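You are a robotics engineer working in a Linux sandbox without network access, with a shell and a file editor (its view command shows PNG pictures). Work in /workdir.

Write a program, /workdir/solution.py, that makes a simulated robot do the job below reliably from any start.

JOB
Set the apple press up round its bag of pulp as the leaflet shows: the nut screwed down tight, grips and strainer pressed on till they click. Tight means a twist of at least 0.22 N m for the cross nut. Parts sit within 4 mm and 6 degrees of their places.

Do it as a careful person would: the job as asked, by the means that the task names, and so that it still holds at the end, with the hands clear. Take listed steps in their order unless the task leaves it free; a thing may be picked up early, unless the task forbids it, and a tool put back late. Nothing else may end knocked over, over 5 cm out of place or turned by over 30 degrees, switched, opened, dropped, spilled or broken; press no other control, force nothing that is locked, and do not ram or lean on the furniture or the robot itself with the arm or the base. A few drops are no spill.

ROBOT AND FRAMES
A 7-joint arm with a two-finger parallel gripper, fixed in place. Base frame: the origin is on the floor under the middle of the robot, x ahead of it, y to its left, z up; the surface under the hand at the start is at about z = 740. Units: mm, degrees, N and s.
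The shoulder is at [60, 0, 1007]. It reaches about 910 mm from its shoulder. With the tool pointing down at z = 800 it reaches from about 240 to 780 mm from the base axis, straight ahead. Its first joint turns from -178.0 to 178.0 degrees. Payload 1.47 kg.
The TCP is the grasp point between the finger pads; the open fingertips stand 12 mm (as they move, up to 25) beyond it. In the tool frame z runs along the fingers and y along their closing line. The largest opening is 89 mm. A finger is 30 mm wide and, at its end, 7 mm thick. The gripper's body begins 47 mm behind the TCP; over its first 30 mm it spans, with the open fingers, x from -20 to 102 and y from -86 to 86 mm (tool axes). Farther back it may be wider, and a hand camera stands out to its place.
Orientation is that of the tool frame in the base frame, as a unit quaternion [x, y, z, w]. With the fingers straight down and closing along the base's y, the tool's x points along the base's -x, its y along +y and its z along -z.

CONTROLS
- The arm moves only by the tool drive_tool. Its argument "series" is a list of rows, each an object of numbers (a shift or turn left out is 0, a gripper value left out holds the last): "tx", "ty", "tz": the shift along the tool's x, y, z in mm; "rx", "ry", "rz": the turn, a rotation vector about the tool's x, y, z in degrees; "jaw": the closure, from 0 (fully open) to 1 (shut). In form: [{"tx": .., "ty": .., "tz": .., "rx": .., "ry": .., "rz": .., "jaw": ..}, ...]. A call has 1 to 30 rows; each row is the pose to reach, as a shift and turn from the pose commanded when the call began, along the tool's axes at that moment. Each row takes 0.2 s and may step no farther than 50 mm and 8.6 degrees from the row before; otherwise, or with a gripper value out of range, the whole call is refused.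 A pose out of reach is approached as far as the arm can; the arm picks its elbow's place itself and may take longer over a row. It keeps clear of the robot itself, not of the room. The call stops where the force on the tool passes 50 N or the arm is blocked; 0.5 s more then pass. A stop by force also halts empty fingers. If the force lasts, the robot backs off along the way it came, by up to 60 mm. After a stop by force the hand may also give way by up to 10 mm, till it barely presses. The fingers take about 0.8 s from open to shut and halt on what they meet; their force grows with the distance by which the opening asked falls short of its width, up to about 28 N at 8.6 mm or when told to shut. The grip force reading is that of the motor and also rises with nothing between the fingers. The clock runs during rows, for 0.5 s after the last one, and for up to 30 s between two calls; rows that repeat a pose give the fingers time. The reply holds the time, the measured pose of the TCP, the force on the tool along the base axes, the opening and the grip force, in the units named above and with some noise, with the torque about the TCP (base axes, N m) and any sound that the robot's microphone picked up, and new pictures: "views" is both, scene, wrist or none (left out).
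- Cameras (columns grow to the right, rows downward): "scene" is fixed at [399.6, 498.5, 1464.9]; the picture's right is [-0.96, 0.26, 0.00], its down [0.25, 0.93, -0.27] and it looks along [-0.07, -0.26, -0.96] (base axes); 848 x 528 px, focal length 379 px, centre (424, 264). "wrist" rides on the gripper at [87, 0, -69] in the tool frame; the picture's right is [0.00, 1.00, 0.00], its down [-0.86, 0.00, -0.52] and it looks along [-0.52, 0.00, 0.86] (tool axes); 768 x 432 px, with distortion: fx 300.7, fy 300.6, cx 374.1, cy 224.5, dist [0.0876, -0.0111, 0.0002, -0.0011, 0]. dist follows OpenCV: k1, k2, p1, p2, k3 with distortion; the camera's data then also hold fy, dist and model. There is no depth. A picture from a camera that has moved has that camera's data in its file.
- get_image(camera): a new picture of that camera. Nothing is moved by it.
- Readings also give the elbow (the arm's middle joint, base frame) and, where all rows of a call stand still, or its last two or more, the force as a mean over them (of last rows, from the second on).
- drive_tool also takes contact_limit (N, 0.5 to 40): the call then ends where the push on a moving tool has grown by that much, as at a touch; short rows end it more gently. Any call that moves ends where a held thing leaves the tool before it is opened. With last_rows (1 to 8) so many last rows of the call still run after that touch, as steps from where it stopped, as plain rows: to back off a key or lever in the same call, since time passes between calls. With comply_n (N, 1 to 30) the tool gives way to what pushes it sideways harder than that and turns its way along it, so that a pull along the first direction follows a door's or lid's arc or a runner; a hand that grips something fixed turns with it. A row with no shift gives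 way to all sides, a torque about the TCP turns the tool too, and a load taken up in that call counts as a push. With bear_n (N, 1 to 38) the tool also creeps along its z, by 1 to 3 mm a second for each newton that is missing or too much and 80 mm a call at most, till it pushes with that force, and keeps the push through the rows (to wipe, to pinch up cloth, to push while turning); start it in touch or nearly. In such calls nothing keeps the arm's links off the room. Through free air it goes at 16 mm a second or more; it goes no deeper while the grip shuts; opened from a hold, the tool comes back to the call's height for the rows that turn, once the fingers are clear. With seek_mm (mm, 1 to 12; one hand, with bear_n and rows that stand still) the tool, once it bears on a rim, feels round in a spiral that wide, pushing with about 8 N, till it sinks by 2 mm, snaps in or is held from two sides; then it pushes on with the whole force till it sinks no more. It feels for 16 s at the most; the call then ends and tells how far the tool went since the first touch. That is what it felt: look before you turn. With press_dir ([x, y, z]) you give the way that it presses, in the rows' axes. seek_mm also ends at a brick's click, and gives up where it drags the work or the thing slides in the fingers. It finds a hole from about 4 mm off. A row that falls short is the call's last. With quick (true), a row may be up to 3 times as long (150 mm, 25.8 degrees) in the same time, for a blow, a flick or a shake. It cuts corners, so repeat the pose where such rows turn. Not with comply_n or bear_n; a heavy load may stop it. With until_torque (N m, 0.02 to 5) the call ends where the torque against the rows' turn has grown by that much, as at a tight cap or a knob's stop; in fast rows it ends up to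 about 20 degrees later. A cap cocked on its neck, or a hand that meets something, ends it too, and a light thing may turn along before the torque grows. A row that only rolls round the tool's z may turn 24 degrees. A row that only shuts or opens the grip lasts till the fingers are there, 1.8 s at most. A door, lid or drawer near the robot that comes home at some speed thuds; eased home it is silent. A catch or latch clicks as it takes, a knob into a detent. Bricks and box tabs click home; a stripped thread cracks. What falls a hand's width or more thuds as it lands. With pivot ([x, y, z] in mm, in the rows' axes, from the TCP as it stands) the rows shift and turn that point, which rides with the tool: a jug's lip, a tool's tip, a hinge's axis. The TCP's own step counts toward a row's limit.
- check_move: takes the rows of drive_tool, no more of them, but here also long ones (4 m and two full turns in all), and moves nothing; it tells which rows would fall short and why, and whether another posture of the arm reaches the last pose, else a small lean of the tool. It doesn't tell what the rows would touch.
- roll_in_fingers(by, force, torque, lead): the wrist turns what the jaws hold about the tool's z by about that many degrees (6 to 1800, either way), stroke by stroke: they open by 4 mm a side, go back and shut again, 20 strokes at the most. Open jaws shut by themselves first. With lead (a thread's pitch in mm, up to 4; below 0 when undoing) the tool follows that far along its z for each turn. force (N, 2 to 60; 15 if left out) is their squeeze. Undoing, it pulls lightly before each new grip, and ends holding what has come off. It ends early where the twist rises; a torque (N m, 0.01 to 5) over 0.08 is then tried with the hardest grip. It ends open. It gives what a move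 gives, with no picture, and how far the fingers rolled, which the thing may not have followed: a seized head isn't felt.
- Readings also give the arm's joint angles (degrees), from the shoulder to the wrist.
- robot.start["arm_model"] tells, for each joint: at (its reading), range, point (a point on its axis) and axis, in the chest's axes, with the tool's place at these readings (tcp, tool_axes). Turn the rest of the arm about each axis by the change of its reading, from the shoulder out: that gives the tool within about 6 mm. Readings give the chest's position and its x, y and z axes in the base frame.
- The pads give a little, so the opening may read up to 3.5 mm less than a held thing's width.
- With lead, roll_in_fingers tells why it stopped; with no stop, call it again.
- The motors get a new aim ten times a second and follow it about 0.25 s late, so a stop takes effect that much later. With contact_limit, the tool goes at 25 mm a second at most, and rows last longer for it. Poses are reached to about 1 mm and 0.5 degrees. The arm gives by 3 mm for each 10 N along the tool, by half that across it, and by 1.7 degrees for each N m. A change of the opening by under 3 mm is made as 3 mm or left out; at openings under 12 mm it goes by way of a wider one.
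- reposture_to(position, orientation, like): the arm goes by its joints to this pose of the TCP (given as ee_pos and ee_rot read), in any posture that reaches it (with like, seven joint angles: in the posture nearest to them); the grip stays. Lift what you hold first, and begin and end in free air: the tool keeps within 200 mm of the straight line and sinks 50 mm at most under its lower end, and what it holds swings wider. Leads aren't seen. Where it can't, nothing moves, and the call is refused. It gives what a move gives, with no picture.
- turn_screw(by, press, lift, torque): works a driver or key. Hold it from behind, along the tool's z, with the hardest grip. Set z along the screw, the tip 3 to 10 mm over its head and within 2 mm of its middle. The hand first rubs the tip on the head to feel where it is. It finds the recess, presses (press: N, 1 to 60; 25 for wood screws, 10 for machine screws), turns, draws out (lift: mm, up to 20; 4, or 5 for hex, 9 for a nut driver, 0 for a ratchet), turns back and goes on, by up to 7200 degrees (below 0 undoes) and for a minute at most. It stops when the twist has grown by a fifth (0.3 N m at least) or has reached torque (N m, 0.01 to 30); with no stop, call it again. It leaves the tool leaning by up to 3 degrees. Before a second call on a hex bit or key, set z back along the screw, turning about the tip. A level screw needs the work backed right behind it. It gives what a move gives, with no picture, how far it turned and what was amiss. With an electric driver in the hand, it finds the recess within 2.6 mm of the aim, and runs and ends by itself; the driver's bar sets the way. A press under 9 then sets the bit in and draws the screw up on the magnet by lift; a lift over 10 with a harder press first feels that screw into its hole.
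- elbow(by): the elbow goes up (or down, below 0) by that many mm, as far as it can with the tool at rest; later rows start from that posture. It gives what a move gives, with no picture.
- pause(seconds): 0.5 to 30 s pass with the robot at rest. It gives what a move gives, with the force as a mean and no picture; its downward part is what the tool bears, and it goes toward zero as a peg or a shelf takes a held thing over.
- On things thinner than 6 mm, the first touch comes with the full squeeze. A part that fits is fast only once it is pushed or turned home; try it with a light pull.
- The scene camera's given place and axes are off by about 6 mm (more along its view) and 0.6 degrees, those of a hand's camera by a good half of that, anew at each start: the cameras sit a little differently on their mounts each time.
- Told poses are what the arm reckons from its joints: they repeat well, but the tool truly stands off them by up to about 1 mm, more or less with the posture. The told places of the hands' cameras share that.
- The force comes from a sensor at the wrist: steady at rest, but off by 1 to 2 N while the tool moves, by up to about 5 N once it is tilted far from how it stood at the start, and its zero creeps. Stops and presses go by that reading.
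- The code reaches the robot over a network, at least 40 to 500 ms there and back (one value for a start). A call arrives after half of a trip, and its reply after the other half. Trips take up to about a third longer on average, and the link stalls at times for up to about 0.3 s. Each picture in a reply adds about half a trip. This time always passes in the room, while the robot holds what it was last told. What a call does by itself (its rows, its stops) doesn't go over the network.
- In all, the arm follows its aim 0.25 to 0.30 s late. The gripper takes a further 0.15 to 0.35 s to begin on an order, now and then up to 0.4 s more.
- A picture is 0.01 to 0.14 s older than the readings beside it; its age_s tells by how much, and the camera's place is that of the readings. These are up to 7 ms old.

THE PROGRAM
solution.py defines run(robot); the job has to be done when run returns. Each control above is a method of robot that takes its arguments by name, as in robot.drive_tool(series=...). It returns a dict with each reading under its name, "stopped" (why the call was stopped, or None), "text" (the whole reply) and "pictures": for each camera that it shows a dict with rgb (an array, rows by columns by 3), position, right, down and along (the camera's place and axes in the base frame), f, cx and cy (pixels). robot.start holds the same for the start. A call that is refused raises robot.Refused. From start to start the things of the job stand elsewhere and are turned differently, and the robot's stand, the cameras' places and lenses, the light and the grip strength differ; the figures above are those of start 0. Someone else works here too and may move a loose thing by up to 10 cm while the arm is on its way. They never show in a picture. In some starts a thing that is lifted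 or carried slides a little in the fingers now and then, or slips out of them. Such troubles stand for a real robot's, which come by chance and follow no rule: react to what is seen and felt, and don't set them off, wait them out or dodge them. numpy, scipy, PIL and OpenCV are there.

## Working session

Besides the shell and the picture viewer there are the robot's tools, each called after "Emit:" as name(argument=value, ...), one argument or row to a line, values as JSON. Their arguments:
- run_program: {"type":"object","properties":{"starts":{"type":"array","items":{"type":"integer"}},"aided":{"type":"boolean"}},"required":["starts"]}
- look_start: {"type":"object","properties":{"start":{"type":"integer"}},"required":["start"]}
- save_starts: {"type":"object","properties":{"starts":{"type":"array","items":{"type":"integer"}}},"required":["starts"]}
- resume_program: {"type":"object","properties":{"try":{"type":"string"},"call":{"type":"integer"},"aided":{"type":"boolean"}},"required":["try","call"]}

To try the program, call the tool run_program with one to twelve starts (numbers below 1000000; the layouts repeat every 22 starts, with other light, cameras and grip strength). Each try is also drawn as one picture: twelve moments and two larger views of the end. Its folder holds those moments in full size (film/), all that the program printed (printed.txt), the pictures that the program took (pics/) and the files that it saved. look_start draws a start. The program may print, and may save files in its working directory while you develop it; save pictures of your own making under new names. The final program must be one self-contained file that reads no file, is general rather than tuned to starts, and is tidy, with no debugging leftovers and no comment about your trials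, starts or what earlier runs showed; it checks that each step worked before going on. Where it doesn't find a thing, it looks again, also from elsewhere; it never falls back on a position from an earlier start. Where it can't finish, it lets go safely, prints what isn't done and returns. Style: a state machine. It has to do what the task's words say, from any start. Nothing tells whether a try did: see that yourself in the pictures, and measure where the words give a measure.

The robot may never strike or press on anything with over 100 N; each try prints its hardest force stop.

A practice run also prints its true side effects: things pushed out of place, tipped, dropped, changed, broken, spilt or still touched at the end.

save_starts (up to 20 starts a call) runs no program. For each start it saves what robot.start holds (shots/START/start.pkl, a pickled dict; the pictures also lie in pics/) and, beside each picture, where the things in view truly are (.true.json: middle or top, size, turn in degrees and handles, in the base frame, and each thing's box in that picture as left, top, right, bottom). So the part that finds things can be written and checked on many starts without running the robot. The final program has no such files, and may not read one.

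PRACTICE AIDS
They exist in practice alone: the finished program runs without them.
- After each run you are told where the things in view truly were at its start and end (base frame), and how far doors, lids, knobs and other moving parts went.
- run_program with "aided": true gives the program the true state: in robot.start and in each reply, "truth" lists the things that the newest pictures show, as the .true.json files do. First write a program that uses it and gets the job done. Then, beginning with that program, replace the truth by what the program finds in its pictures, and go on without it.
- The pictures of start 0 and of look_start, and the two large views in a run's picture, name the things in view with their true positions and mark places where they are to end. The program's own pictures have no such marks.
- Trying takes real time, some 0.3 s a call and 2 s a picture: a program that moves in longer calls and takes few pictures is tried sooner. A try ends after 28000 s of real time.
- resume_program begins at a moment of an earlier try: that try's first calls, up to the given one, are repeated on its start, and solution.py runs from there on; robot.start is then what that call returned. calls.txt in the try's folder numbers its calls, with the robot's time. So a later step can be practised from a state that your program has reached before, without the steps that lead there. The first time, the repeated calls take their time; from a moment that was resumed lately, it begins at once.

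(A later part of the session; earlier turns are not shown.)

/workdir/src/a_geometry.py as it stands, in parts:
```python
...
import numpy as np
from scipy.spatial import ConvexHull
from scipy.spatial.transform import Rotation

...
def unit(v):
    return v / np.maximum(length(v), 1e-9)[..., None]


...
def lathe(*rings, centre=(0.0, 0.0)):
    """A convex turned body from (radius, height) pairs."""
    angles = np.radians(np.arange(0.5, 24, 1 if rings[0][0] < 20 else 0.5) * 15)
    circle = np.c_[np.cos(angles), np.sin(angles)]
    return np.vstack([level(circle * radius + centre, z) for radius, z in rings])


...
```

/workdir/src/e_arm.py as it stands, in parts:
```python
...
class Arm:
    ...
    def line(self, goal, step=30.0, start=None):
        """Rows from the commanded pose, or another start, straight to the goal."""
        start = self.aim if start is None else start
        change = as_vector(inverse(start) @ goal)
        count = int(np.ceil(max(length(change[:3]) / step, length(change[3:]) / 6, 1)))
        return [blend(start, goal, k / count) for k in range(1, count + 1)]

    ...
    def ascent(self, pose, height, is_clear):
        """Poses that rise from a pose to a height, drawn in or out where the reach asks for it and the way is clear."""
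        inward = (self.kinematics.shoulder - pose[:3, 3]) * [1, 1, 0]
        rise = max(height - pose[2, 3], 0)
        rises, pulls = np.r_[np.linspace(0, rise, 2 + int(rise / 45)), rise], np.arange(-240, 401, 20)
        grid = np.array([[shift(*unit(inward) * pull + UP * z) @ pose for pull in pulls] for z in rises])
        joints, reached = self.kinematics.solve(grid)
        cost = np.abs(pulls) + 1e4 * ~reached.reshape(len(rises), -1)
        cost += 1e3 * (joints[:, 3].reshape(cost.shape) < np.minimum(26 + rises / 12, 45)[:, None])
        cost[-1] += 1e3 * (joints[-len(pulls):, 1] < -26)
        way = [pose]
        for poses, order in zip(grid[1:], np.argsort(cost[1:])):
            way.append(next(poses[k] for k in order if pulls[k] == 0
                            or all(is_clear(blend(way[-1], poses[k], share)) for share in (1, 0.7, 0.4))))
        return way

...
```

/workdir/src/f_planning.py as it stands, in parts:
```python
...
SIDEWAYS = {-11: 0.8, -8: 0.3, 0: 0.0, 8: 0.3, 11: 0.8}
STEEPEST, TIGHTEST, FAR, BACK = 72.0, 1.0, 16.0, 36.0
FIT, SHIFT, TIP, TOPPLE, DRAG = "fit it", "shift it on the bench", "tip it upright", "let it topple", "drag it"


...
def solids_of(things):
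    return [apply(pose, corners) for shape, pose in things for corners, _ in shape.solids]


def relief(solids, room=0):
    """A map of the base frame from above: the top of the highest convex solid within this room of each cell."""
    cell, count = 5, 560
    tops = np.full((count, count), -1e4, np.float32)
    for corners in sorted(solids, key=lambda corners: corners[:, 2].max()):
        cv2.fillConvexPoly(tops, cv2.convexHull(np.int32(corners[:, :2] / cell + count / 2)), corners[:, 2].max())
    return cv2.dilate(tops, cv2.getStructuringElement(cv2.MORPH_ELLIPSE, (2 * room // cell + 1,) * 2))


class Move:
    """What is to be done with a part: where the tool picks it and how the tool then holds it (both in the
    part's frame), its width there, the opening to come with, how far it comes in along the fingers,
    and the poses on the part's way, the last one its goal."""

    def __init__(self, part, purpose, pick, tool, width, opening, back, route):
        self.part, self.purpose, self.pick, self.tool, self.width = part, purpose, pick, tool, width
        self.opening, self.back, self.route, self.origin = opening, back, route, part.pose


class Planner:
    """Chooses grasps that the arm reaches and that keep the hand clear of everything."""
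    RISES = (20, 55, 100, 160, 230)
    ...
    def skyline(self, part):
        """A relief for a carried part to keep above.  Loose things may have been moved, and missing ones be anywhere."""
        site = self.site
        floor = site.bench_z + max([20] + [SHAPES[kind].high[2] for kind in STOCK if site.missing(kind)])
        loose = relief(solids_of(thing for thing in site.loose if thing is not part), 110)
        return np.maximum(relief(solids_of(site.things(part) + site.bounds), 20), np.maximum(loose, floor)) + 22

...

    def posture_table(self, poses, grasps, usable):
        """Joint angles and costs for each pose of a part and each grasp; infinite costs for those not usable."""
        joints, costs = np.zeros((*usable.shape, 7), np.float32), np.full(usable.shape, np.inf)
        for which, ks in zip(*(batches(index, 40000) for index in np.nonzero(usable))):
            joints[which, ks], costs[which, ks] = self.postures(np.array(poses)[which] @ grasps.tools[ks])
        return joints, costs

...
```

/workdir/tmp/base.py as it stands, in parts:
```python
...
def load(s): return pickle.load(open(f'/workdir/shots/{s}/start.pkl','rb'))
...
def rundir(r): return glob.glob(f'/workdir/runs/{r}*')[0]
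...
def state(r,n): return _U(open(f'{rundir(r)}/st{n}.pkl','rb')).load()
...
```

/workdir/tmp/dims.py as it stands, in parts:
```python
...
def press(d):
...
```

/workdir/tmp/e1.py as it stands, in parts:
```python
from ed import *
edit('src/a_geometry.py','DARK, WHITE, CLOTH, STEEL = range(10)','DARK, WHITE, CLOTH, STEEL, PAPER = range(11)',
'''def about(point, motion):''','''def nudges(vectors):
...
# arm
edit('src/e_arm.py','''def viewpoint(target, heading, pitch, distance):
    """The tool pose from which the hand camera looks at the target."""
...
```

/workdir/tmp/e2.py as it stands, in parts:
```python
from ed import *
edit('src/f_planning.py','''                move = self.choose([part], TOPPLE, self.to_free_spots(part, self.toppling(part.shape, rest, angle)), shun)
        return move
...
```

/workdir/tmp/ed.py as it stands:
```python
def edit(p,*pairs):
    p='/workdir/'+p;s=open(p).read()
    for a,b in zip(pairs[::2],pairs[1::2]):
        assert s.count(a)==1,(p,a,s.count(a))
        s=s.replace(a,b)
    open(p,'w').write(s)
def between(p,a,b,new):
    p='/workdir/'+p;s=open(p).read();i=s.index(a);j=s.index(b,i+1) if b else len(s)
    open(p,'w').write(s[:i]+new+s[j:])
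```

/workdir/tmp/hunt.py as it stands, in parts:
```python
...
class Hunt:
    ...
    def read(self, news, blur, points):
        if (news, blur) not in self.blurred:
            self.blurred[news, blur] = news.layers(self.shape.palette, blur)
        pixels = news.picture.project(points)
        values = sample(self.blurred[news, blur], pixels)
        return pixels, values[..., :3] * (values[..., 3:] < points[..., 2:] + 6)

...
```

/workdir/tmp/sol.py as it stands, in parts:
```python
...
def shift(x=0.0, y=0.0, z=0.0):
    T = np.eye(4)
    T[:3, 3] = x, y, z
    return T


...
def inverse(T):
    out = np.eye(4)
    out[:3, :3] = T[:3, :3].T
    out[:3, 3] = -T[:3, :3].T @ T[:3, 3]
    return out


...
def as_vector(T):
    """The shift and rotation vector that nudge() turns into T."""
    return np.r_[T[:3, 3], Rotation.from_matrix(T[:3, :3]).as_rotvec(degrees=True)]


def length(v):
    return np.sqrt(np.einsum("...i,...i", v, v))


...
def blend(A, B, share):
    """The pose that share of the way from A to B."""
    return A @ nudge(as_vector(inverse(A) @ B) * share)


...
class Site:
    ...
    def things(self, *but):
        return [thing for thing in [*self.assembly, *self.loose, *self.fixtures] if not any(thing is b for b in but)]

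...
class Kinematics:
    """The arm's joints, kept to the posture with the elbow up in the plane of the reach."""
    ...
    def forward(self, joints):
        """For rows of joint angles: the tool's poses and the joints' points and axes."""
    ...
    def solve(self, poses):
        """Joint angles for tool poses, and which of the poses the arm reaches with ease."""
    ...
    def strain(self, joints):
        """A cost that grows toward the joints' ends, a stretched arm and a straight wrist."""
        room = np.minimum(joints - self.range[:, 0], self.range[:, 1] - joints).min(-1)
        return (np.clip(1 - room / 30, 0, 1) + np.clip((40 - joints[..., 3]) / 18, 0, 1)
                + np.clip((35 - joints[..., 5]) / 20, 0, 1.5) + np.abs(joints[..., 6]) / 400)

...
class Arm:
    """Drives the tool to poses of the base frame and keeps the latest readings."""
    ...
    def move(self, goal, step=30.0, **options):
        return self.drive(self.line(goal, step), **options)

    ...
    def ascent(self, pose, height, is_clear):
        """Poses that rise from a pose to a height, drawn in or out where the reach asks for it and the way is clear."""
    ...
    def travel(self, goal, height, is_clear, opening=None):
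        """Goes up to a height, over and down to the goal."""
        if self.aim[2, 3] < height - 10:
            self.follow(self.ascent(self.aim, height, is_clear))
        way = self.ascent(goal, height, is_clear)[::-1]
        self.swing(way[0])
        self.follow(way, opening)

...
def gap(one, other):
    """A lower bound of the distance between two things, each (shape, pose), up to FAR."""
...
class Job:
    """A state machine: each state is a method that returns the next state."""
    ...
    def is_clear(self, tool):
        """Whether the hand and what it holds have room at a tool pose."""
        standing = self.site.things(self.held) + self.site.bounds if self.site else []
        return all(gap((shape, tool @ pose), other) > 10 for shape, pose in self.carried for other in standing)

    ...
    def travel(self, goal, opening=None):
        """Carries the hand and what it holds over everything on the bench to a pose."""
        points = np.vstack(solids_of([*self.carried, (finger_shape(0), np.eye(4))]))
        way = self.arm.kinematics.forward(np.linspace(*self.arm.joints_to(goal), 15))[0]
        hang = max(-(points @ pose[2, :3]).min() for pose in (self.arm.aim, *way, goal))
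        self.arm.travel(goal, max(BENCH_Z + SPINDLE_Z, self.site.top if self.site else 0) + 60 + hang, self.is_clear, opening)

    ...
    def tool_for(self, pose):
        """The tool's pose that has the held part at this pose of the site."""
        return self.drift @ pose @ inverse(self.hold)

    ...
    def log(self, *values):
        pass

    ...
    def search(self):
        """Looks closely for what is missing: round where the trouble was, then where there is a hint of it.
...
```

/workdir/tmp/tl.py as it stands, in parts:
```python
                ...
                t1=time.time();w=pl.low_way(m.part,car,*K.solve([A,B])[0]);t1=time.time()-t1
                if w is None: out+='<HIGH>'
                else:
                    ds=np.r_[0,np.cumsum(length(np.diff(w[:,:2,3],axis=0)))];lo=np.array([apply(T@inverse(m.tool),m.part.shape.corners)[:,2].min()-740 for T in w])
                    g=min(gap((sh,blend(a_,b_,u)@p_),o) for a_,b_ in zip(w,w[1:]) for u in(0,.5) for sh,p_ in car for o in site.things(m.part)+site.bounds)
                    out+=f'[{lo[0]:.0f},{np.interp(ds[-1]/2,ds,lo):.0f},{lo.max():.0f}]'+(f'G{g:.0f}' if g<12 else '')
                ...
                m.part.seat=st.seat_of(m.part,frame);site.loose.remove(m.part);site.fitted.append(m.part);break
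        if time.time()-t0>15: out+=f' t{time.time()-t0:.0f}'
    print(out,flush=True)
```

```bash
cd /workdir/tmp; cat > t2.py <<'E'
from base import *
import re
for d in sorted(glob.glob('/workdir/runs/0[23]*')):
    r=os.path.basename(d)
    if not os.path.exists(d+'/log.txt') or not os.path.exists(d+'/calls.txt'): continue
    L=open(d+'/log.txt').read().split('\n');T={int(l.split()[0]):(float(l.split()[1]),l.split()[3]) for l in open(d+'/calls.txt') if l[:1].isdigit()}
    for i,l in enumerate(L):
        if 'TROUBLE it left' in l and 'INJECT' not in L[i-1]:
            n=int(re.search(r'#(\d+)',[x for x in L[i:] if x.startswith('recover')][0]).group(1));g=int(re.search(r'#(\d+)',[x for x in L[:i] if x.startswith('lift')][-1]).group(1))
            try: s=state(r,f'{n}r')
            except Exception as e: print(r,n,'no state');continue
            D=s['d'];a=s['aim'];v=(a-D['grasped_at'])[:3,3]
            print(r,D['held'] and D['held'].kind,'up %.0f'%v[2],'side %.0f'%length(v[:2]),'to press %.0f'%length((a-D['site'].press.pose)[:2,3]),'dt %.1f'%(T[n][0]-T[g][0]),[T[k][1][:3] for k in range(g+1,n+1)], [x.strip()[:60] for x in L[i-3:i] if 'STOP' in x])
E
OMP_NUM_THREADS=1 python3 t2.py 2>&1 | cut -c1-220
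```

```text
027_start73 194 no state
027_start73 266 no state
027_start78 228 no state
027_start79 554 no state
027_start80 567 no state
027_start84 69 no state
027_start86 124 no state
027_start86 304 no state
032_start73 green half up 118 side 1 to press 185 dt 3.4 ['dri', 'dri'] ['STOP drive_tool: stopped in row 8: the held thing left the t']
032_start78 red half up 343 side 0 to press 310 dt 8.9 ['dri', 'dri', 'dri', 'dri'] ['STOP drive_tool: stopped in row 7: the held thing left the t']
032_start78 half plate up 237 side 311 to press 54 dt 12.9 ['dri', 'dri', 'dri', 'rep', 'dri', 'pau'] ['STOP drive_tool: stopped in row 13: the held thing left the ']
032_start78 half plate up 244 side 253 to press 55 dt 12.8 ['dri', 'dri', 'dri', 'rep', 'dri', 'pau'] ['STOP drive_tool: stopped in row 13: the held thing left the ']
032_start78 half plate up 243 side 204 to press 53 dt 14.0 ['dri', 'dri', 'dri', 'rep', 'dri', 'pau'] ['STOP drive_tool: stopped in row 13: the held thing left the ']
032_start79 pin up 337 side 284 to press 155 dt 11.3 ['dri', 'dri', 'dri', 'dri', 'rep'] ['STOP reposture_to: the held thing left the tool; the command']
032_start86 block up 116 side 0 to press 334 dt 3.5 ['dri', 'dri'] ['STOP drive_tool: stopped in row 8: the held thing left the t']
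032_start86 grip up 371 side 1 to press 367 dt 7.4 ['dri', 'dri', 'dri', 'dri'] ['STOP drive_tool: stopped in row 7: the held thing left the t']
032_start86 dish up 398 side 137 to press 210 dt 10.8 ['dri', 'dri', 'dri', 'dri', 'rep'] ['STOP reposture_to: the held thing left the tool; the command']
032_start89 red half up 343 side 0 to press 307 dt 8.7 ['dri', 'dri', 'dri', 'dri'] ['STOP drive_tool: stopped in row 7: the held thing left the t']
032_start90 block up 262 side 43 to press 525 dt 8.5 ['dri', 'dri', 'dri', 'dri'] ['STOP drive_tool: stopped in row 6: the held thing left the t']
032_start90 thrust plate up 91 side 1 to press 410 dt 4.1 ['dri', 'dri'] ['STOP drive_tool: stopped in row 7: the held thing left the t']
032_start90 grip up 118 side 1 to press 541 dt 4.4 ['dri', 'dri'] ['STOP drive_tool: stopped in row 8: the held thing left the t']
032_start92 half plate up 92 side 1 to press 249 dt 3.4 ['dri', 'dri'] ['STOP drive_tool: stopped in row 7: the held thing left the t']
032_start92 block up 118 side 1 to press 231 dt 3.6 ['dri', 'dri'] ['STOP drive_tool: stopped in row 8: the held thing left the t']
032_start93 block up 85 side 0 to press 567 dt 3.5 ['dri', 'dri'] ['STOP drive_tool: stopped in row 6: the held thing left the t']
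032_start93 grip up 118 side 2 to press 481 dt 3.5 ['dri', 'dri'] ['STOP drive_tool: stopped in row 8: the held thing left the t']
032_start94 block up 51 side 1 to press 357 dt 3.4 ['dri', 'dri'] ['STOP drive_tool: stopped in row 5: the held thing left the t']
032_start94 block up 118 side 1 to press 242 dt 4.0 ['dri', 'dri'] ['STOP drive_tool: stopped in row 8: the held thing left the t']
034_start109 green half up 115 side 1 to press 271 dt 3.3 ['dri', 'dri'] ['STOP drive_tool: stopped in row 8: the held thing left the t']
```

```bash
cd /workdir; ./lg 032_start78 195 222 600; ./lg 032_start78 232 246 600; ./lg 032_start78 276 292 600
```

```text
line_up #195: | look 196 | hold 0.77 0 [-0.0 -0.0 -0.2 -1.6 0.6 -0.3] | press [0.45 0.97 -0.26 -0.01 0.00 0.48] | frame [1.0 -0.1 -0.0 0.0 0.0 0.0] [0.28 -0.16 -0.00 0.00 0.00 0.00]
lower #199: | lowered 0 -0.50 True [0.00 0.00]
inspect #202: | look 203 | press [0.25 0.78 -0.34 -0.06 0.03 0.34] | placed 0.64 [0.06 0.17 -0.64 -0.40 0.00 0.00]
plan #203: | plan half plate fit it 2.46 [649.1 165.0 758.0] [38.0 13.1 24.1] [0.50 -0.87]
approach #203: | look 207 | seen 0.77 [0.9 -1.3 0.2]
grasp #207: | grasp 22.00 22.00 [-0.48 -0.22 -0.22 -0.36 0.19 -0.07] [-0.90 -0.20 0.30]
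lift #213: | lifted 22.00 [-0.8 -0.2 -1.2] [0.05 -0.07 0.05] | look 216 | hold 0.83 0 [0.87 0.03 0.26 0.30 -0.16 -0.01]
carry #216: | drive_tool.heard: thud | STOP drive_tool: stopped in row 13: the held thing left the tool | TROUBLE it left the fingers
search #222: | look 226 | look 229 | look 232 | searched []

plan #232: | plan half plate fit it 2.53 [273.5 494.4 758.1] [38.0 -22.6 19.1] [-0.17 -0.98]
approach #232: | look 235 | seen 0.79 [-0.21 0.05 0.10]
grasp #235: | grasp 22.00 22.00 [0.46 0.13 -0.13 -0.12 0.08 0.00] [-1.5 -0.3 0.9]
lift #239: | lifted 22.00 [-1.1 -0.2 -1.2] [0.06 -0.18 -0.01] | look 242 | hold 0.83 0 [-0.35 -0.01 0.47 -0.00 -0.29 -0.06]
carry #242: | drive_tool.heard: thud | STOP drive_tool: stopped in row 13: the held thing left the tool | TROUBLE it left the fingers

grasp #277: | grasp 22.00 22.00 [0.23 -0.04 0.31 0.18 -0.20 0.14] [-1.3 0.5 -0.3]
lift #283: | lifted 22.00 [-0.8 0.0 -1.1] [0.05 -0.10 0.02] | look 286 | hold 0.81 0 [0.47 0.05 0.38 -0.08 0.09 -0.07]
carry #286: | drive_tool.heard: thud | STOP drive_tool: stopped in row 13: the held thing left the tool | TROUBLE it left the fingers
search #292: | look 296 | look 299 | look 302 | look 306 | look 309 | look 312 | look 315 | look 318 | searched [('half plate', 2)]
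```

```bash
cd /workdir/tmp; sed -n 216,223p ../runs/032_start78/calls.txt; cat > t2.py <<'E'
from base import *
r='032_start78';s=state(r,216);D=s['d'];K=Kinematics(load(78%22));site=D['site'];P=site.press.pose
j=Job.__new__(Job);j.__dict__.update(D);a=Arm.__new__(Arm);a.kinematics=K;a.aim=s['aim'];a.opening=22;a.joints=K.solve(a.aim)[0][0];j.arm=a
goal=shift(z=4)@j.tool_for(j.move.route[0]);print(as_vector(inverse(P)@goal@j.hold),goal[2,:3])
def tr(goal,h,clear,o):
    for T in a.ascent(goal,h,clear)[::-1]: print(as_vector(inverse(P)@T@j.hold),K.solve(T)[0][0].round(),min(gap((j.held.shape,T@j.hold),o) for o in site.things(j.held)))
a.travel=tr;j.travel(goal)
s2=state(r,'222r') if os.path.exists(rundir(r)+'/st222r.pkl') else None
print(glob.glob(rundir(r)+'/st2[12]*'))
for f in glob.glob(rundir(r)+'/st2[12]*r.pkl'):
    s2=state(r,f.split('/st')[-1][:-4]);print(as_vector(inverse(P)@s2['aim']@j.hold))
E
OMP_NUM_THREADS=1 python3 t2.py 2>&1 | cut -c1-220; grep -n "" ../runs/032_start78/log.txt | grep -A12 "carry #216"
```

```text
216 508.3 s drive_tool
217 510.1 s reposture_to
218 513.6 s drive_tool
219 515.3 s pause
220 516.8 s drive_tool
221 518.8 s drive_tool
222 520.0 s drive_tool
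223 522.8 s reposture_to
[ 10.4    0.02 187.    -0.     0.     0.1 ] [ 0.5   0.   -0.86]
[-29.59  -1.04 342.65  -0.     0.     0.1 ] [ 59.  37.   0.  42. -30. 106.  97.] 16.0
[-29.59  -1.04 342.65  -0.     0.     0.1 ] [ 59.  37.   0.  42. -30. 106.  97.] 16.0
[-249.51   -6.88  303.74   -0.      0.      0.1 ] [ 64. -14.   0. 115. -28.  91. 112.] 16.0
[ 10.4    0.02 264.83  -0.     0.     0.1 ] [ 58.  44.   0.  44. -30.  99. 100.] 5.932749
[ 10.4    0.02 225.91  -0.     0.     0.1 ] [ 58.  41.   0.  55. -29.  91. 104.] 5.932749
[ 10.4    0.02 187.    -0.     0.     0.1 ] [ 57.  41.   0.  62. -29.  85. 107.] 5.932749
['/workdir/runs/032_start78/st219r.pkl', '/workdir/runs/032_start78/st216.pkl']
[ 10.09  -1.66 236.87  -0.13  -0.12   0.14]
174:carry #216 t506 w1177
175:      drive_tool.heard: thud
176:      STOP drive_tool: stopped in row 13: the held thing left the tool; the commanded pose is now the measured one
177:   TROUBLE it left the fingers
178:recover #219 t514 w1187
179:search #222 t519 w1190
180:      look 226
181:      look 229
182:      look 232
183:   searched []
184:plan #232 t538 w1228
185:   plan half plate fit it 2.53 [273.5 494.4 758.1] [38.0 -22.6 19.1] [-0.17 -0.98]
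186:approach #232 t538 w1237
```

```bash
cd /workdir/tmp; cat > e.py <<'E'
from ed import *
edit('src/e_arm.py','''            way.append(next(poses[k] for k in order if pulls[k] == 0
                            or all(is_clear(blend(way[-1], poses[k], share)) for share in (1, 0.7, 0.4))))
''','''            way.append(next(poses[k] for k in order if pulls[k] == 0 or all(map(is_clear, self.line(poses[k], 10, way[-1])))))
''')
s=open('tl.py').read()
s=s.replace("out+='<HIGH>'","""out+='<HIGH>';W,Q,ok=LAST[0];print('   ',s,st.kind,''.join('.x'[int(not o)] for o in ok),'dq',np.abs(np.diff(Q,axis=0)).max().round(),'first bad',[(round(length((W[k,:3,3]-K.shoulder)[:2])),round(W[k,2,3]-740),Q[k].round().tolist()) for k in np.flatnonzero(~ok)[:1]])""").replace("    print(out,flush=True)","")
s=s.replace("rng=np","""LAST=[0];_s=Kinematics.solve
def _s2(self,P):
    q,ok=_s(self,P);LAST[0]=(np.array(P),q,ok);return q,ok
Kinematics.solve=_s2
rng=np""").replace("g=min(gap","g=99 if 1 else min(gap")
open('tl2.py','w').write(s)
E
python3 e.py; (OMP_NUM_THREADS=1 python3 tl2.py 0 18 0 2 4 8 10 12 14 16 18 > o1.txt 2>&1 &  OMP_NUM_THREADS=1 python3 tl2.py 0 18 3 5 7 9 11 13 17 19 21 > o2.txt 2>&1; wait); cat o1.txt o2.txt | sed 's/\.0//g'| cut -c1-220
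```

```text
    0 half plate .....xxxxx.......................................................... dq 15 first bad [(669, 249, [22, 65, 0, 22, 8, 107, 51])]
    0 nut xxxxxxxxxxxxxxxx.......................................................... dq 63 first bad [(683, 945, [98, 15, 0, 85, 0, 75, 26])]
    2 green half .................xxxxxxxx........... dq 21 first bad [(607, 402, [1, 42, 0, 27, 0, 111, -50])]
    4 dish .................................xxxxxxxxxx dq 8 first bad [(217, 160, [-21, -38, 0, 160, 14, 71, 38])]
    8 half plate xx................................... dq 8 first bad [(610, 258, [-39, 54, 0, 29, 11, 113, 35])]
    8 dish xxxxxxxxxxx................................xxxxxxx dq 63 first bad [(460, 968, [49, 15, 0, 85, 0, 75, -74])]
    10 green half x..............x.....xxxxxxxxxxxxxxxxx..... dq 63 first bad [(732, 244, [68, 61, 0, 23, -2, 86, 13])]
    10 pin xxx................................................ dq 6 first bad [(735, 245, [92, 66, 0, 22, -3, 90, 17])]
    12 green half ..........................xxx......xxxxxxxxxxxxxxxxx... dq 63 first bad [(671, 284, [52, 54, 0, 26, -1, 99, 23])]
    12 half plate .................................xxxx dq 12 first bad [(643, 351, [56, 52, 0, 24, -32, 107, 92])]
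    12 half plate xxxxxxxxxxxxxxxxxxx.................................................. dq 24 first bad [(697, 207, [21, 60, 0, 29, 10, 94, 75])]
    12 nut xxxxxxxxxxxxx....................................... dq 63 first bad [(649, 762, [94, 15, 0, 85, 0, 75, 72])]
    14 grip ..................................................xxxxxxx.................. dq 86 first bad [(489, 361, [4, 132, 0, 29, -102, 162, 2])]
    16 grip xxxxxxxxxxxxxxx....................................................... dq 63 first bad [(671, 837, [57, 15, 0, 85, 0, 75, 138])]
    18 dish ..............................................xxxxxxxxxx dq 9 first bad [(199, 167, [-19, -40, 0, 161, 20, 78, 36])]
    3 pin xxx................................................ dq 6 first bad [(735, 245, [92, 61, 0, 22, -3, 87, 17])]
    5 thrust plate ...xxxxxx................................. dq 18 first bad [(720, 288, [-38, 58, 0, 22, 0, 91, -0])]
    5 nut xxxxxxxxxxxxxxx..................................... dq 63 first bad [(600, 905, [60, 15, 0, 85, 0, 75, -101])]
    7 green half xx....xxxxxxxxxxxxxxxxxxxxxxx.... dq 63 first bad [(688, 240, [60, 59, 0, 24, 0, 96, -5])]
    7 block ...................................xxxxx dq 12 first bad [(550, 332, [44, 49, 0, 24, -0, 127, -0])]
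    9 block xxxxxxxxxxxxxx........................... dq 63 first bad [(703, 275, [-41, 58, 0, 22, 0, 99, -1])]
    9 nut .......................................xxx...................... dq 24 first bad [(631, 322, [-7, 54, 0, 22, 3, 112, 41])]
    11 block x...................................... dq 8 first bad [(197, 155, [-14, -46, 0, 165, -3, 71, -15])]
    13 green half .......................xxxxxxxxxxxxxxxxxx..... dq 63 first bad [(651, 338, [50, 47, 0, 29, -0, 103, -5])]
    13 half plate ................xxxxxxxxxxxxxxxxxxxxxxxxxx..............x...........xx.............................. dq 27 first bad [(626, 265, [23, 66, 0, 22, 19, 120, -76])]
    13 block ....................................xxxx dq 15 first bad [(554, 336, [44, 58, 0, 22, -0, 134, -1])]
    13 grip xxxxxxxxxxxxxx....................................... dq 63 first bad [(821, 815, [89, 15, 0, 85, 0, 75, -0])]
    17 nut xxxxxxxxx.................................. dq 63 first bad [(598, 803, [68, 15, 0, 85, 0, 75, 78])]
    17 grip xxxxxxxxxxxxxx................................................... dq 63 first bad [(568, 837, [64, 15, 0, 85, 0, 75, 119])]
    19 red half xxxxxxxxxxxxxxx..............................xxxxxxxxxxxxxxxxxxxxxxxxxxxxxxxxxxxxxxxxxxxxxxxx............ dq 63 first bad [(663, 1040, [19, 15, 0, 85, 0, 75, 30])]
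    19 half plate x.................................. dq 9 first bad [(618, 258, [-73, 58, 0, 24, 14, 113, 46])]
    19 dish ................................................................xxxxxx dq 9 first bad [(249, 162, [-25, -36, 0, 160, -20, 66, -53])]
    21 grip xxxxxxxxxxxxxxxxxxxxxxxxxxxxxxxxxxxxxxxxx................... dq 63 first bad [(697, 837, [54, 15, 0, 85, 0, 75, 135])]
```

```bash
cd /workdir/tmp; cat > e.py <<'E'
from ed import *
between('src/f_planning.py','def relief(','class Move:','''def relief(solids, room=0):
    """A map of the base frame from above: the top of the highest convex solid within this room of each cell."""
    tops = np.full((CELLS, CELLS), -1e4, np.float32)
    for corners in sorted(solids, key=lambda corners: corners[:, 2].max()):
        cv2.fillConvexPoly(tops, cv2.convexHull(np.int32(corners[:, :2] / CELL + CELLS / 2)), corners[:, 2].max())
    return cv2.dilate(tops, cv2.getStructuringElement(cv2.MORPH_ELLIPSE, (2 * room // CELL + 1,) * 2))


def cheapest_walk(costs):
    """A column for each row of a table, from the middle one by neighbours back to it, with the least sum of costs."""
    middle = costs.shape[1] // 2
    totals, walk = [np.where(np.arange(costs.shape[1]) == middle, 0, np.inf)], [middle]
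    for row in costs[1:]:
        totals.append(row + minimum_filter1d(totals[-1], 3))
    for total in totals[-2::-1]:
        first = max(walk[0] - 1, 0)
        walk.insert(0, first + total[first:walk[0] + 2].argmin())
    return walk


''')
between('src/f_planning.py','        loose = relief(','    def posture_table(self','''        rooms = ((site.bounds, 10), (site.things(part), 20), ([thing for thing in site.loose if thing is not part], 110))
        return np.max([relief(solids_of(things), room) for things, room in rooms], 0).clip(floor) + 22

    def skimming(self, joints, carried, skyline, pulls):
        """The tool's pose at these joint angles, drawn outward by each of the pulls and lowered onto the skyline."""
        tool = self.kinematics.forward(joints)[0][0]
        links = [centre + lathe((radius, -radius), (radius, radius)) for centre, radius in zip(*self.kinematics.links(joints))]
        depths = relief([corners * [1, 1, -1] for corners in links + solids_of((shape, tool @ pose) for shape, pose in carried)])
        rows, columns = np.nonzero(depths > -1e4)
        cells = np.int32(np.round(np.outer(pulls, unit((tool[:3, 3] - self.kinematics.shoulder)[:2])) / CELL))
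        return [shift(CELL * x, CELL * y, (skyline[rows + y, columns + x] + depths[rows, columns]).max()) @ tool for x, y in cells]

    def low_way(self, part, carried, first, last):
        """Tool poses from one posture to another that are no higher than need be for the arm and for what it
        carries, each (shape, pose in the tool's frame).  None if the arm can't follow them."""
        postures = np.r_[[first] * 5, np.linspace(first, last, 8 + int(np.abs(last - first).sum() / 5)), [last] * 5]
        skyline, pulls, steps = self.skyline(part), np.arange(-180, 181, 15), np.arange(len(postures))
        table = np.array([self.skimming(joints, carried, skyline, pulls) for joints in postures])
        joints, reached = self.kinematics.solve(table)
        effort = 1e4 * ~reached + 40 * self.kinematics.strain(joints)
        way = table[steps, cheapest_walk(table[..., 2, 3] + 0.15 * np.abs(pulls) + effort.reshape(len(table), -1))]
        heights = (way[:, 2, 3] - 40 * np.maximum(np.abs(steps[:, None] - steps) - 2, 0)).max(1)
        heights[[0, -1]] = np.maximum(heights[[0, -1]], self.kinematics.forward([first, last])[0][:, 2, 3])
        way[:, 2, 3] = np.minimum(np.maximum.accumulate(heights), np.maximum.accumulate(heights[::-1])[::-1])
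        joints, reached = self.kinematics.solve(way)
        return way if reached.all() and np.abs(np.diff(joints, axis=0)).max() < 30 else None

''')
edit('src/f_planning.py','STEEPEST, TIGHTEST, FAR, BACK = 72.0, 1.0, 16.0, 36.0\n','STEEPEST, TIGHTEST, FAR, BACK = 72.0, 1.0, 16.0, 36.0\nCELL, CELLS = 5, 600\n')
edit('src/a_geometry.py','from scipy.spatial import ConvexHull\n','from scipy.ndimage import minimum_filter1d\nfrom scipy.spatial import ConvexHull\n')
s=open('tl2.py').read().replace("g=99 if 1 else min(gap","g=min(gap").replace("        if time.time()-t0>15: out+=f' t{time.time()-t0:.0f}'","    print(out,flush=True)")
open('tl2.py','w').write(s)
E
python3 e.py; (OMP_NUM_THREADS=1 python3 tl2.py 0 18 0 2 4 8 10 12 14 16 18 > o1.txt 2>&1 &  OMP_NUM_THREADS=1 python3 tl2.py 0 18 3 5 7 9 11 13 17 19 21 > o2.txt 2>&1; wait); cat o1.txt o2.txt | sed 's/\.0//g; s/ f[0-9]*//g'| cut -c1-400
```

```text
Still running in the background as job /tmp/bash_jobs.1000/2f93e76b2910 (pid 11035).
```

```bash
cd /workdir/tmp; cat /tmp/bash_jobs.1000/2f93e76b2910/rc 2>/dev/null; pgrep -af tl2.py; cat o1.txt o2.txt | sed 's/\.0//g; s/ f[0-9]*//g'| cut -c1-400
```

```text
0
    0 green half ............xxx...xx...............................xxx.xx... dq 27irst bad [(777, 176, [49, 69, 0, 23, 4, 73, -4])]
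    0 pin ..........................xxx........................ dq 18irst bad [(691, 240, [70, 61, 0, 22, -0, 99, -35])]
    0 pin .......................................xxx.xx............. dq 19irst bad [(723, 206, [50, 71, 0, 22, -7, 95, 60])]
    0 half plate ...........xxx................... dq 19irst bad [(660, 208, [13, 64, 0, 22, 26, 107, -116])]
    0 half plate ..........xx.................................................................. dq 22irst bad [(669, 249, [22, 65, 0, 22, 8, 107, 51])]
    0 block .....................................x.... dq 20irst bad [(641, 341, [48, 50, 0, 24, -0, 106, 3])]
    0 nut xxxxxxxxxxxxxxx............xx.......xxxxxxxxxxxxxxxx................................ dq 63irst bad [(683, 911, [98, 15, 0, 85, 0, 75, 26])]
    0 grip .......................xxxxxx......... dq 22irst bad [(707, 206, [54, 66, 0, 22, -0, 96, -2])]
    0 grip ...............................................xxxxx........ dq 25irst bad [(688, 267, [52, 59, 0, 22, -0, 100, 0])]
== 0 |gr<HIGH>|re[128,128,197]|pi<HIGH>|pi<HIGH>|ha(30,30)<HIGH>|ha<HIGH>|bl<HIGH>|bl[48,48,304]|bl[48,66,304]|bl[48,96,304]|bl[48,51,304]|bl[48,155,304]|th[48,199,304]|nu s2<HIGH> t4[49,111,304]|gr<HIGH>|gr<HIGH>|di[48,48,104]|st[78,78,246]
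    2 green half .............xx....................xx......... dq 19irst bad [(702, 222, [4, 54, 0, 37, 0, 88, -27])]
== 2 |gr<HIGH>|re[66,104,197]|pi[128,128,197]|pi[93,93,197]|ha[58,197,304]|ha[48,230,304]|bl[48,103,292]|bl[48,51,304]|bl[48,63,304]|bl[48,66,304]|bl[48,148,304]|bl[57,194,297]|th[66,191,304]|nu t3[93,94,304]|gr[48,171,322]|gr[48,81,322]|di[65,65,104]|st[78,78,246]
    4 dish .....................................xxxx........xxxx dq 9irst bad [(218, 199, [-20, -40, 0, 155, 13, 79, 38])]
== 4 |gr[60,60,170]|re[128,128,197]|pi[128,128,197]|pi[93,93,197]|ha[58,197,304]|ha[48,226,304]|bl[48,105,304]|bl[48,148,304]|bl(30,30)[48,239,304]|bl[48,100,304]|bl[48,59,304]|bl(-40,-40)[69,179,301]|th[48,191,304]|nu t5[93,94,304]|gr[93,94,322]|gr[74,81,322]|di<HIGH>|st[78,78,211]
    8 half plate x.............................................. dq 12irst bad [(610, 258, [-39, 54, 0, 29, 11, 113, 35])]
    8 dish .............................................xx.........xxxx dq 9irst bad [(250, 287, [-18, -41, 0, 143, 18, 87, -116])]
== 8 |gr[128,128,170]|re[128,128,197]|pi[128,128,197]|pi[93,93,197]|ha<HIGH>|ha[66,124,304]|bl[66,206,304]|bl[57,194,304]|bl(30,30)[48,113,304]|bl(30,30)[48,181,304]|bl[48,147,304]|bl[66,104,297]|th[66,131,304]|nu t3[66,71,304]|gr[171,174,322]|gr[71,71,322]|di<HIGH>|st[78,78,211]
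    10 green half x.......................................xxx.......... dq 24irst bad [(732, 244, [68, 61, 0, 23, -2, 86, 13])]
    10 pin x............................................................ dq 21irst bad [(735, 245, [92, 66, 0, 22, -3, 90, 17])]
    10 pin ..............................xx....x...x..x..xx............. dq 26irst bad [(739, 206, [60, 70, 0, 22, 16, 91, 114])]
    10 thrust plate .....................................x...... dq 25irst bad [(646, 340, [53, 54, 0, 22, -0, 110, -5])]
    10 nut ...x..............................xxx...xxxxxxx............................ dq 20irst bad [(614, 121, [106, 34, 0, 88, -0, 58, 134])]
    10 grip .........................................xxxxxx......... dq 22irst bad [(697, 246, [63, 50, 0, 42, -0, 88, -5])]
== 10 |gr<HIGH>|re[112,112,197]|pi<HIGH>|pi<HIGH>|ha(30,30)[58,144,304]|ha[98,195,304]|bl[48,55,304]|bl[48,60,304]|bl(30,30)[48,48,304]|bl[48,125,304]|bl[48,180,304]|bl[66,104,304]|th<HIGH>|nu s1<HIGH> t3[49,121,304]|gr[66,112,322]|gr<HIGH>|di[48,47,104]|st[78,78,211]
    12 green half .xxxxxxxxxxxxxxxxxxxxxxxx.......xxx......................xxxx.... dq 24irst bad [(690, 225, [66, 58, 0, 29, -10, 95, 105])]
    12 pin ..................................................xx....... dq 20irst bad [(698, 241, [53, 59, 0, 25, 9, 94, -77])]
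    12 pin .......xx....................................................... dq 23irst bad [(746, 204, [78, 63, 0, 25, -1, 81, 1])]
    12 half plate ..............................................x dq 18irst bad [(641, 350, [59, 57, 0, 22, -32, 112, 92])]
    12 half plate .....xxxx...................................................................... dq 20irst bad [(697, 207, [21, 60, 0, 29, 10, 94, 75])]
    12 block ..........................................xxx...... dq 23irst bad [(666, 301, [37, 58, 0, 22, -0, 106, -10])]
    12 thrust plate ...........................................xxx......x...... dq 25irst bad [(725, 296, [46, 58, 0, 24, -27, 89, 72])]
== 12 |gr<HIGH>|re[128,128,197]|pi<HIGH>|pi<HIGH>|ha(30,30)<HIGH>|ha<HIGH>|bl[48,107,304]|bl<HIGH>|bl[66,67,304]|bl[66,127,304]|bl[66,110,304]|bl[104,104,304]|th(30,30)<HIGH>|nu s1[94,172,172] t3[49,136,304]|gr[48,111,322]|gr[48,115,345]|di[48,48,104]|st[78,78,246]
    14 green half ...........x.x...x.xx.xx.x........ dq 22irst bad [(687, 242, [19, 59, 0, 24, -0, 96, 86])]
    14 block ..................................x........... dq 18irst bad [(686, 275, [-4, 58, 0, 22, -0, 100, -4])]
    14 block ............................x.................................. dq 8irst bad [(289, 146, [-18, -39, 0, 168, 18, 43, -56])]
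    14 grip .......................................................xx............................ dq 86irst bad [(489, 361, [4, 132, 0, 29, -102, 162, 2])]
== 14 |gr<HIGH>|re[128,128,197]|pi[128,128,197]|pi[93,94,197]|ha[58,197,304]|ha(30,30)[66,202,304]|bl<HIGH>|bl[48,158,304]|bl(30,30)[48,73,304]|bl[48,58,304]|bl[48,118,304]|bl<HIGH>|th[66,191,304]|nu[66,66,304]|gr[171,174,322]|gr<HIGH>|di[48,47,104]|st[78,78,246]
    16 block ......................................................................x.......................... dq 8irst bad [(228, 170, [-25, -38, 0, 159, 13, 71, -57])]
== 16 |gr[47,47,170]|re[88,104,197]|pi[128,128,197]|pi[93,93,197]|ha(30,30)[66,197,304]|ha[48,90,304]|bl[48,146,304]|bl[48,54,304]|bl(30,30)<HIGH>|bl[48,173,304]|bl[57,101,304]|bl[104,104,304]|th[48,223,304]|nu t3[93,94,304]|gr[188,188,322]|gr[93,93,345]|di[48,104,104]|st[78,78,246]
    18 green half ...........xxxx....................... dq 15irst bad [(689, 240, [11, 59, 0, 25, 0, 96, -85])]
    18 block ..................................xx....... dq 34irst bad [(549, 340, [-6, 48, 0, 25, -2, 127, -4])]
    18 block ....................xxx.......................x.x.............. dq 9irst bad [(233, 148, [-19, -42, 0, 165, -12, 61, 101])]
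    18 dish ...................................................xxxxx.....xxxxx dq 11irst bad [(199, 186, [-19, -41, 0, 159, 20, 81, 37])]
== 18 |gr<HIGH>|re[104,104,197]|pi[128,128,197]|pi[93,93,197]|ha[58,197,304]|ha[104,199,304]|bl<HIGH>|bl[48,184,304]|bl(30,30)[48,46,304]|bl[48,170,304]|bl[48,45,304]|bl<HIGH>|th[48,191,304]|nu t4[58,69,304]|gr[66,66,322]|gr[65,65,322]|di<HIGH>|st[78,78,211]
    3 green half ..........x...x.xx..xx.x................. dq 24irst bad [(811, 246, [59, 69, 0, 22, 33, 68, -58])]
    3 pin x............................................................ dq 21irst bad [(735, 245, [92, 61, 0, 22, -3, 87, 17])]
    3 pin ..............................xx....x...x..x................. dq 26irst bad [(739, 206, [60, 68, 0, 22, 16, 89, 113])]
    3 block .......................................xx..xxx..xx... dq 23irst bad [(658, 245, [54, 59, 0, 24, -18, 104, -68])]
    3 nut ...............................xxx....xx....... dq 28irst bad [(701, 220, [67, 60, 0, 26, -0, 94, -13])]
    3 grip ..........................xxxxxx........ dq 23irst bad [(702, 240, [62, 61, 0, 22, -0, 97, 9])]
== 3 |gr(40,40)<HIGH>|re[128,128,197]|pi<HIGH>|pi<HIGH>|ha(30,30)[58,197,304]|ha[48,66,304]|bl[48,125,304]|bl[48,56,304]|bl[48,62,304]|bl<HIGH>|bl[48,139,304]|bl[104,111,304]|th[66,103,304]|nu<HIGH>|gr[48,124,322]|gr<HIGH>|di[48,46,104]|st[78,78,211]
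== 5 |gr[61,56,170]|re[128,128,197]|pi[128,128,197]|pi[93,94,197]|ha(30,30)[58,197,304]|ha[48,92,304]|bl[48,113,304]|bl[48,58,304]|bl[48,46,304]|bl(40,40)[48,48,304]|bl[48,135,304]|bl[48,104,304]|th[48,175,304]|nu s1[93,94,211]G12 t3[49,248,304]|gr[93,93,322]|gr[66,98,322]|di[48,47,104]|st[78,78,246]
    7 green half x..............................xxx...xxx... dq 24irst bad [(688, 240, [60, 59, 0, 24, 0, 96, -5])]
    7 pin .............................................xxx.x.xx..xx............. dq 27irst bad [(719, 204, [51, 55, 0, 39, 6, 83, -65])]
    7 block ................................................xx dq 20irst bad [(546, 340, [45, 48, 0, 25, 0, 127, 0])]
    7 block ...................................x.....xx...... dq 25irst bad [(668, 225, [49, 61, 0, 24, -18, 102, -70])]
    7 thrust plate ...........................xxx....... dq 19irst bad [(683, 292, [43, 56, 0, 22, 0, 101, 4])]
    7 nut .................................xxxx..................................... dq 22irst bad [(776, 196, [47, 69, 0, 22, -0, 77, -44])]
    7 grip ........................x......... dq 20irst bad [(745, 231, [52, 57, 0, 32, -0, 80, 3])]
== 7 |gr<HIGH>|re[128,128,197]|pi[128,128,197]|pi<HIGH>|ha(30,30)[104,197,304]|ha[48,89,304]|bl[48,96,304]|bl<HIGH>|bl(30,30)[48,104,304]|bl<HIGH>|bl[48,134,304]|bl[104,104,304]|th<HIGH>|nu s2<HIGH><TILT28 r829> t3[49,108,304]|gr<HIGH>|gr[50,101,322]|di[48,46,104]|st[78,78,246]
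    9 block xx................................................. dq 17irst bad [(703, 275, [-41, 58, 0, 22, 0, 99, -1])]
== 9 |gr[126,126,170]|re[128,128,197]|pi[128,128,197]|pi[93,93,197]|ha[66,197,304]|ha[212,209,305]|bl[66,153,304]|bl[66,141,304]|bl(30,30)[66,240,304]|bl[66,186,304]|bl<HIGH>|bl[105,131,304]|th[48,86,304]|nu s1[65,83,261] t3[66,284,304]|gr[93,93,322]|gr[48,199,322]|di[48,84,104]|st[78,148,246]
    11 green half ........xxxx............................................... dq 19irst bad [(695, 242, [24, 70, 0, 22, -0, 104, 48])]
== 11 |gr<HIGH>|re[128,128,197]|pi[128,128,197]|pi[93,94,197]|ha[58,197,304]|ha[48,207,304]|bl[48,146,304]|bl[48,154,304]|bl(30,30)[48,46,304]|bl[48,79,304]|bl[48,66,304]|bl[104,116,304]|th[48,191,304]|nu t4[58,67,304]|gr[93,94,322]|gr[94,94,322]|di[48,104,104]|st[78,78,246]
    13 green half ..xxxxxxxxxxxxxxxx.xxxx......................xx...xxx... dq 21irst bad [(701, 218, [52, 62, 0, 22, -0, 96, 80])]
    13 red half ...........................xxxxx..xxxx.xxxxxxxxxxxxxxxxx....xxxxxxx........ dq 28irst bad [(715, 245, [68, 61, 0, 22, -0, 92, -11])]
    13 pin .............................................xxx.x.xxx.xx............. dq 27irst bad [(719, 204, [51, 55, 0, 39, 6, 83, -65])]
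    13 half plate ...................................xx........xx.. dq 24irst bad [(699, 245, [56, 72, 0, 22, -32, 104, 94])]
    13 half plate .............xx......xx....................................................................................... dq 22irst bad [(654, 162, [19, 72, 0, 22, 22, 107, -98])]
    13 block ................................................xx dq 20irst bad [(546, 340, [45, 48, 0, 25, 0, 127, 0])]
    13 thrust plate .............................xxx....... dq 18irst bad [(684, 292, [42, 56, 0, 22, -0, 101, 3])]
    13 grip ................................xxxxxx......... dq 24irst bad [(714, 221, [57, 63, 0, 22, -0, 95, 5])]
    13 grip xxxxxxxxxxxxxxxxxxxxxxxxxxxxxxxxxxxxxxxxxx..................... dq 63irst bad [(821, 815, [89, 15, 0, 85, 0, 75, -0])]
== 13 |gr<HIGH>|re<HIGH>|pi[128,128,197]|pi<HIGH>|ha(30,30)<HIGH>|ha(30,30)<HIGH>|bl[48,165,304]|bl<HIGH>|bl(30,30)[251,216,304]|bl(30,30)[48,46,304]|bl[48,63,304]|bl[66,104,304]|th<HIGH>|nu s0[86,105,105] t3[49,110,304]|gr<HIGH>|gr<HIGH>|di[48,48,104]|st[78,78,246]
    17 green half .....................................xx.xxxx.x...x.................... dq 18irst bad [(717, 218, [17, 71, 0, 22, -3, 98, 38])]
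== 17 |gr<HIGH>|re[128,128,197]|pi[128,128,197]|pi[93,94,197]|ha[58,197,304]|ha[48,197,304]|bl[48,201,304]|bl[48,85,304]|bl[48,52,304]|bl[48,100,304]|bl[48,196,304]|bl[66,148,304]|th[48,206,304]|nu s2[93,183,285] t3[49,88,304]|gr[66,111,322]|gr[52,93,322]|di[48,54,104]|st[78,148,246]
    19 green half .xxxxx..xxxxxxxxxxxxxxxxxx.xxxxxxx.......................xx........ dq 24irst bad [(687, 242, [-18, 60, 0, 23, -0, 97, -82])]
    19 red half xxxxxxxxxxx..........................xxxxxxxxxxxxxxxxxxxxxxxxxxxxxxxxxxx........................................... dq 63irst bad [(663, 918, [19, 15, 0, 85, 0, 75, 30])]
    19 pin ....................xx...xxx............................................ dq 22irst bad [(704, 205, [-17, 64, 0, 22, -0, 95, -17])]
    19 half plate x............................................ dq 22irst bad [(618, 258, [-73, 58, 0, 24, 14, 113, 46])]
    19 block ..............................xxxxx.......... dq 14irst bad [(657, 280, [-46, 51, 0, 33, -18, 101, -71])]
    19 block ........................xx...........xxx.x....................... dq 8irst bad [(265, 154, [-57, -37, 0, 162, 12, 56, -86])]
    19 nut ..................x.x...................... dq 10irst bad [(270, 133, [-43, -34, 0, 164, 0, 50, -9])]
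    19 dish .............................................x.xxxx..........................xxx dq 7irst bad [(210, 152, [-21, -38, 0, 161, -10, 70, -16])]
    19 strainer .....................................................................xxxx... dq 8irst bad [(269, 144, [-44, -35, 0, 163, 0, 53, -132])]
== 19 |gr<HIGH>|re(40,40)<HIGH>|pi[128,128,197]|pi<HIGH>|ha<HIGH>|ha[48,92,304]|bl[48,146,304]|bl[48,49,304]|bl[48,46,304]|bl<HIGH>|bl[48,147,304]|bl<HIGH>|th[48,191,304]|nu s1<HIGH> t3[49,92,304]|gr[66,79,322]|gr[48,104,322]|di<HIGH>|st<HIGH>
    21 green half ........x.xxxxxxxxx..xxxx........ dq 23irst bad [(692, 242, [25, 69, 0, 22, -0, 104, -76])]
    21 grip ................................................................xxx... dq 20irst bad [(613, 328, [5, 52, 0, 22, 1, 116, 5])]
== 21 |gr<HIGH>|re[128,128,197]|pi[128,128,197]|pi[94,94,197]|ha(30,30)[66,197,304]|ha[48,88,304]|bl[48,166,304]|bl[48,76,304]|bl[48,126,304]|bl(30,30)[48,102,304]|bl[82,105,304]|bl[48,155,304]|th[66,205,304]|nu t3[93,93,304]|gr[171,171,322]|gr<HIGH>|di[48,104,104]|st[78,78,246]
```

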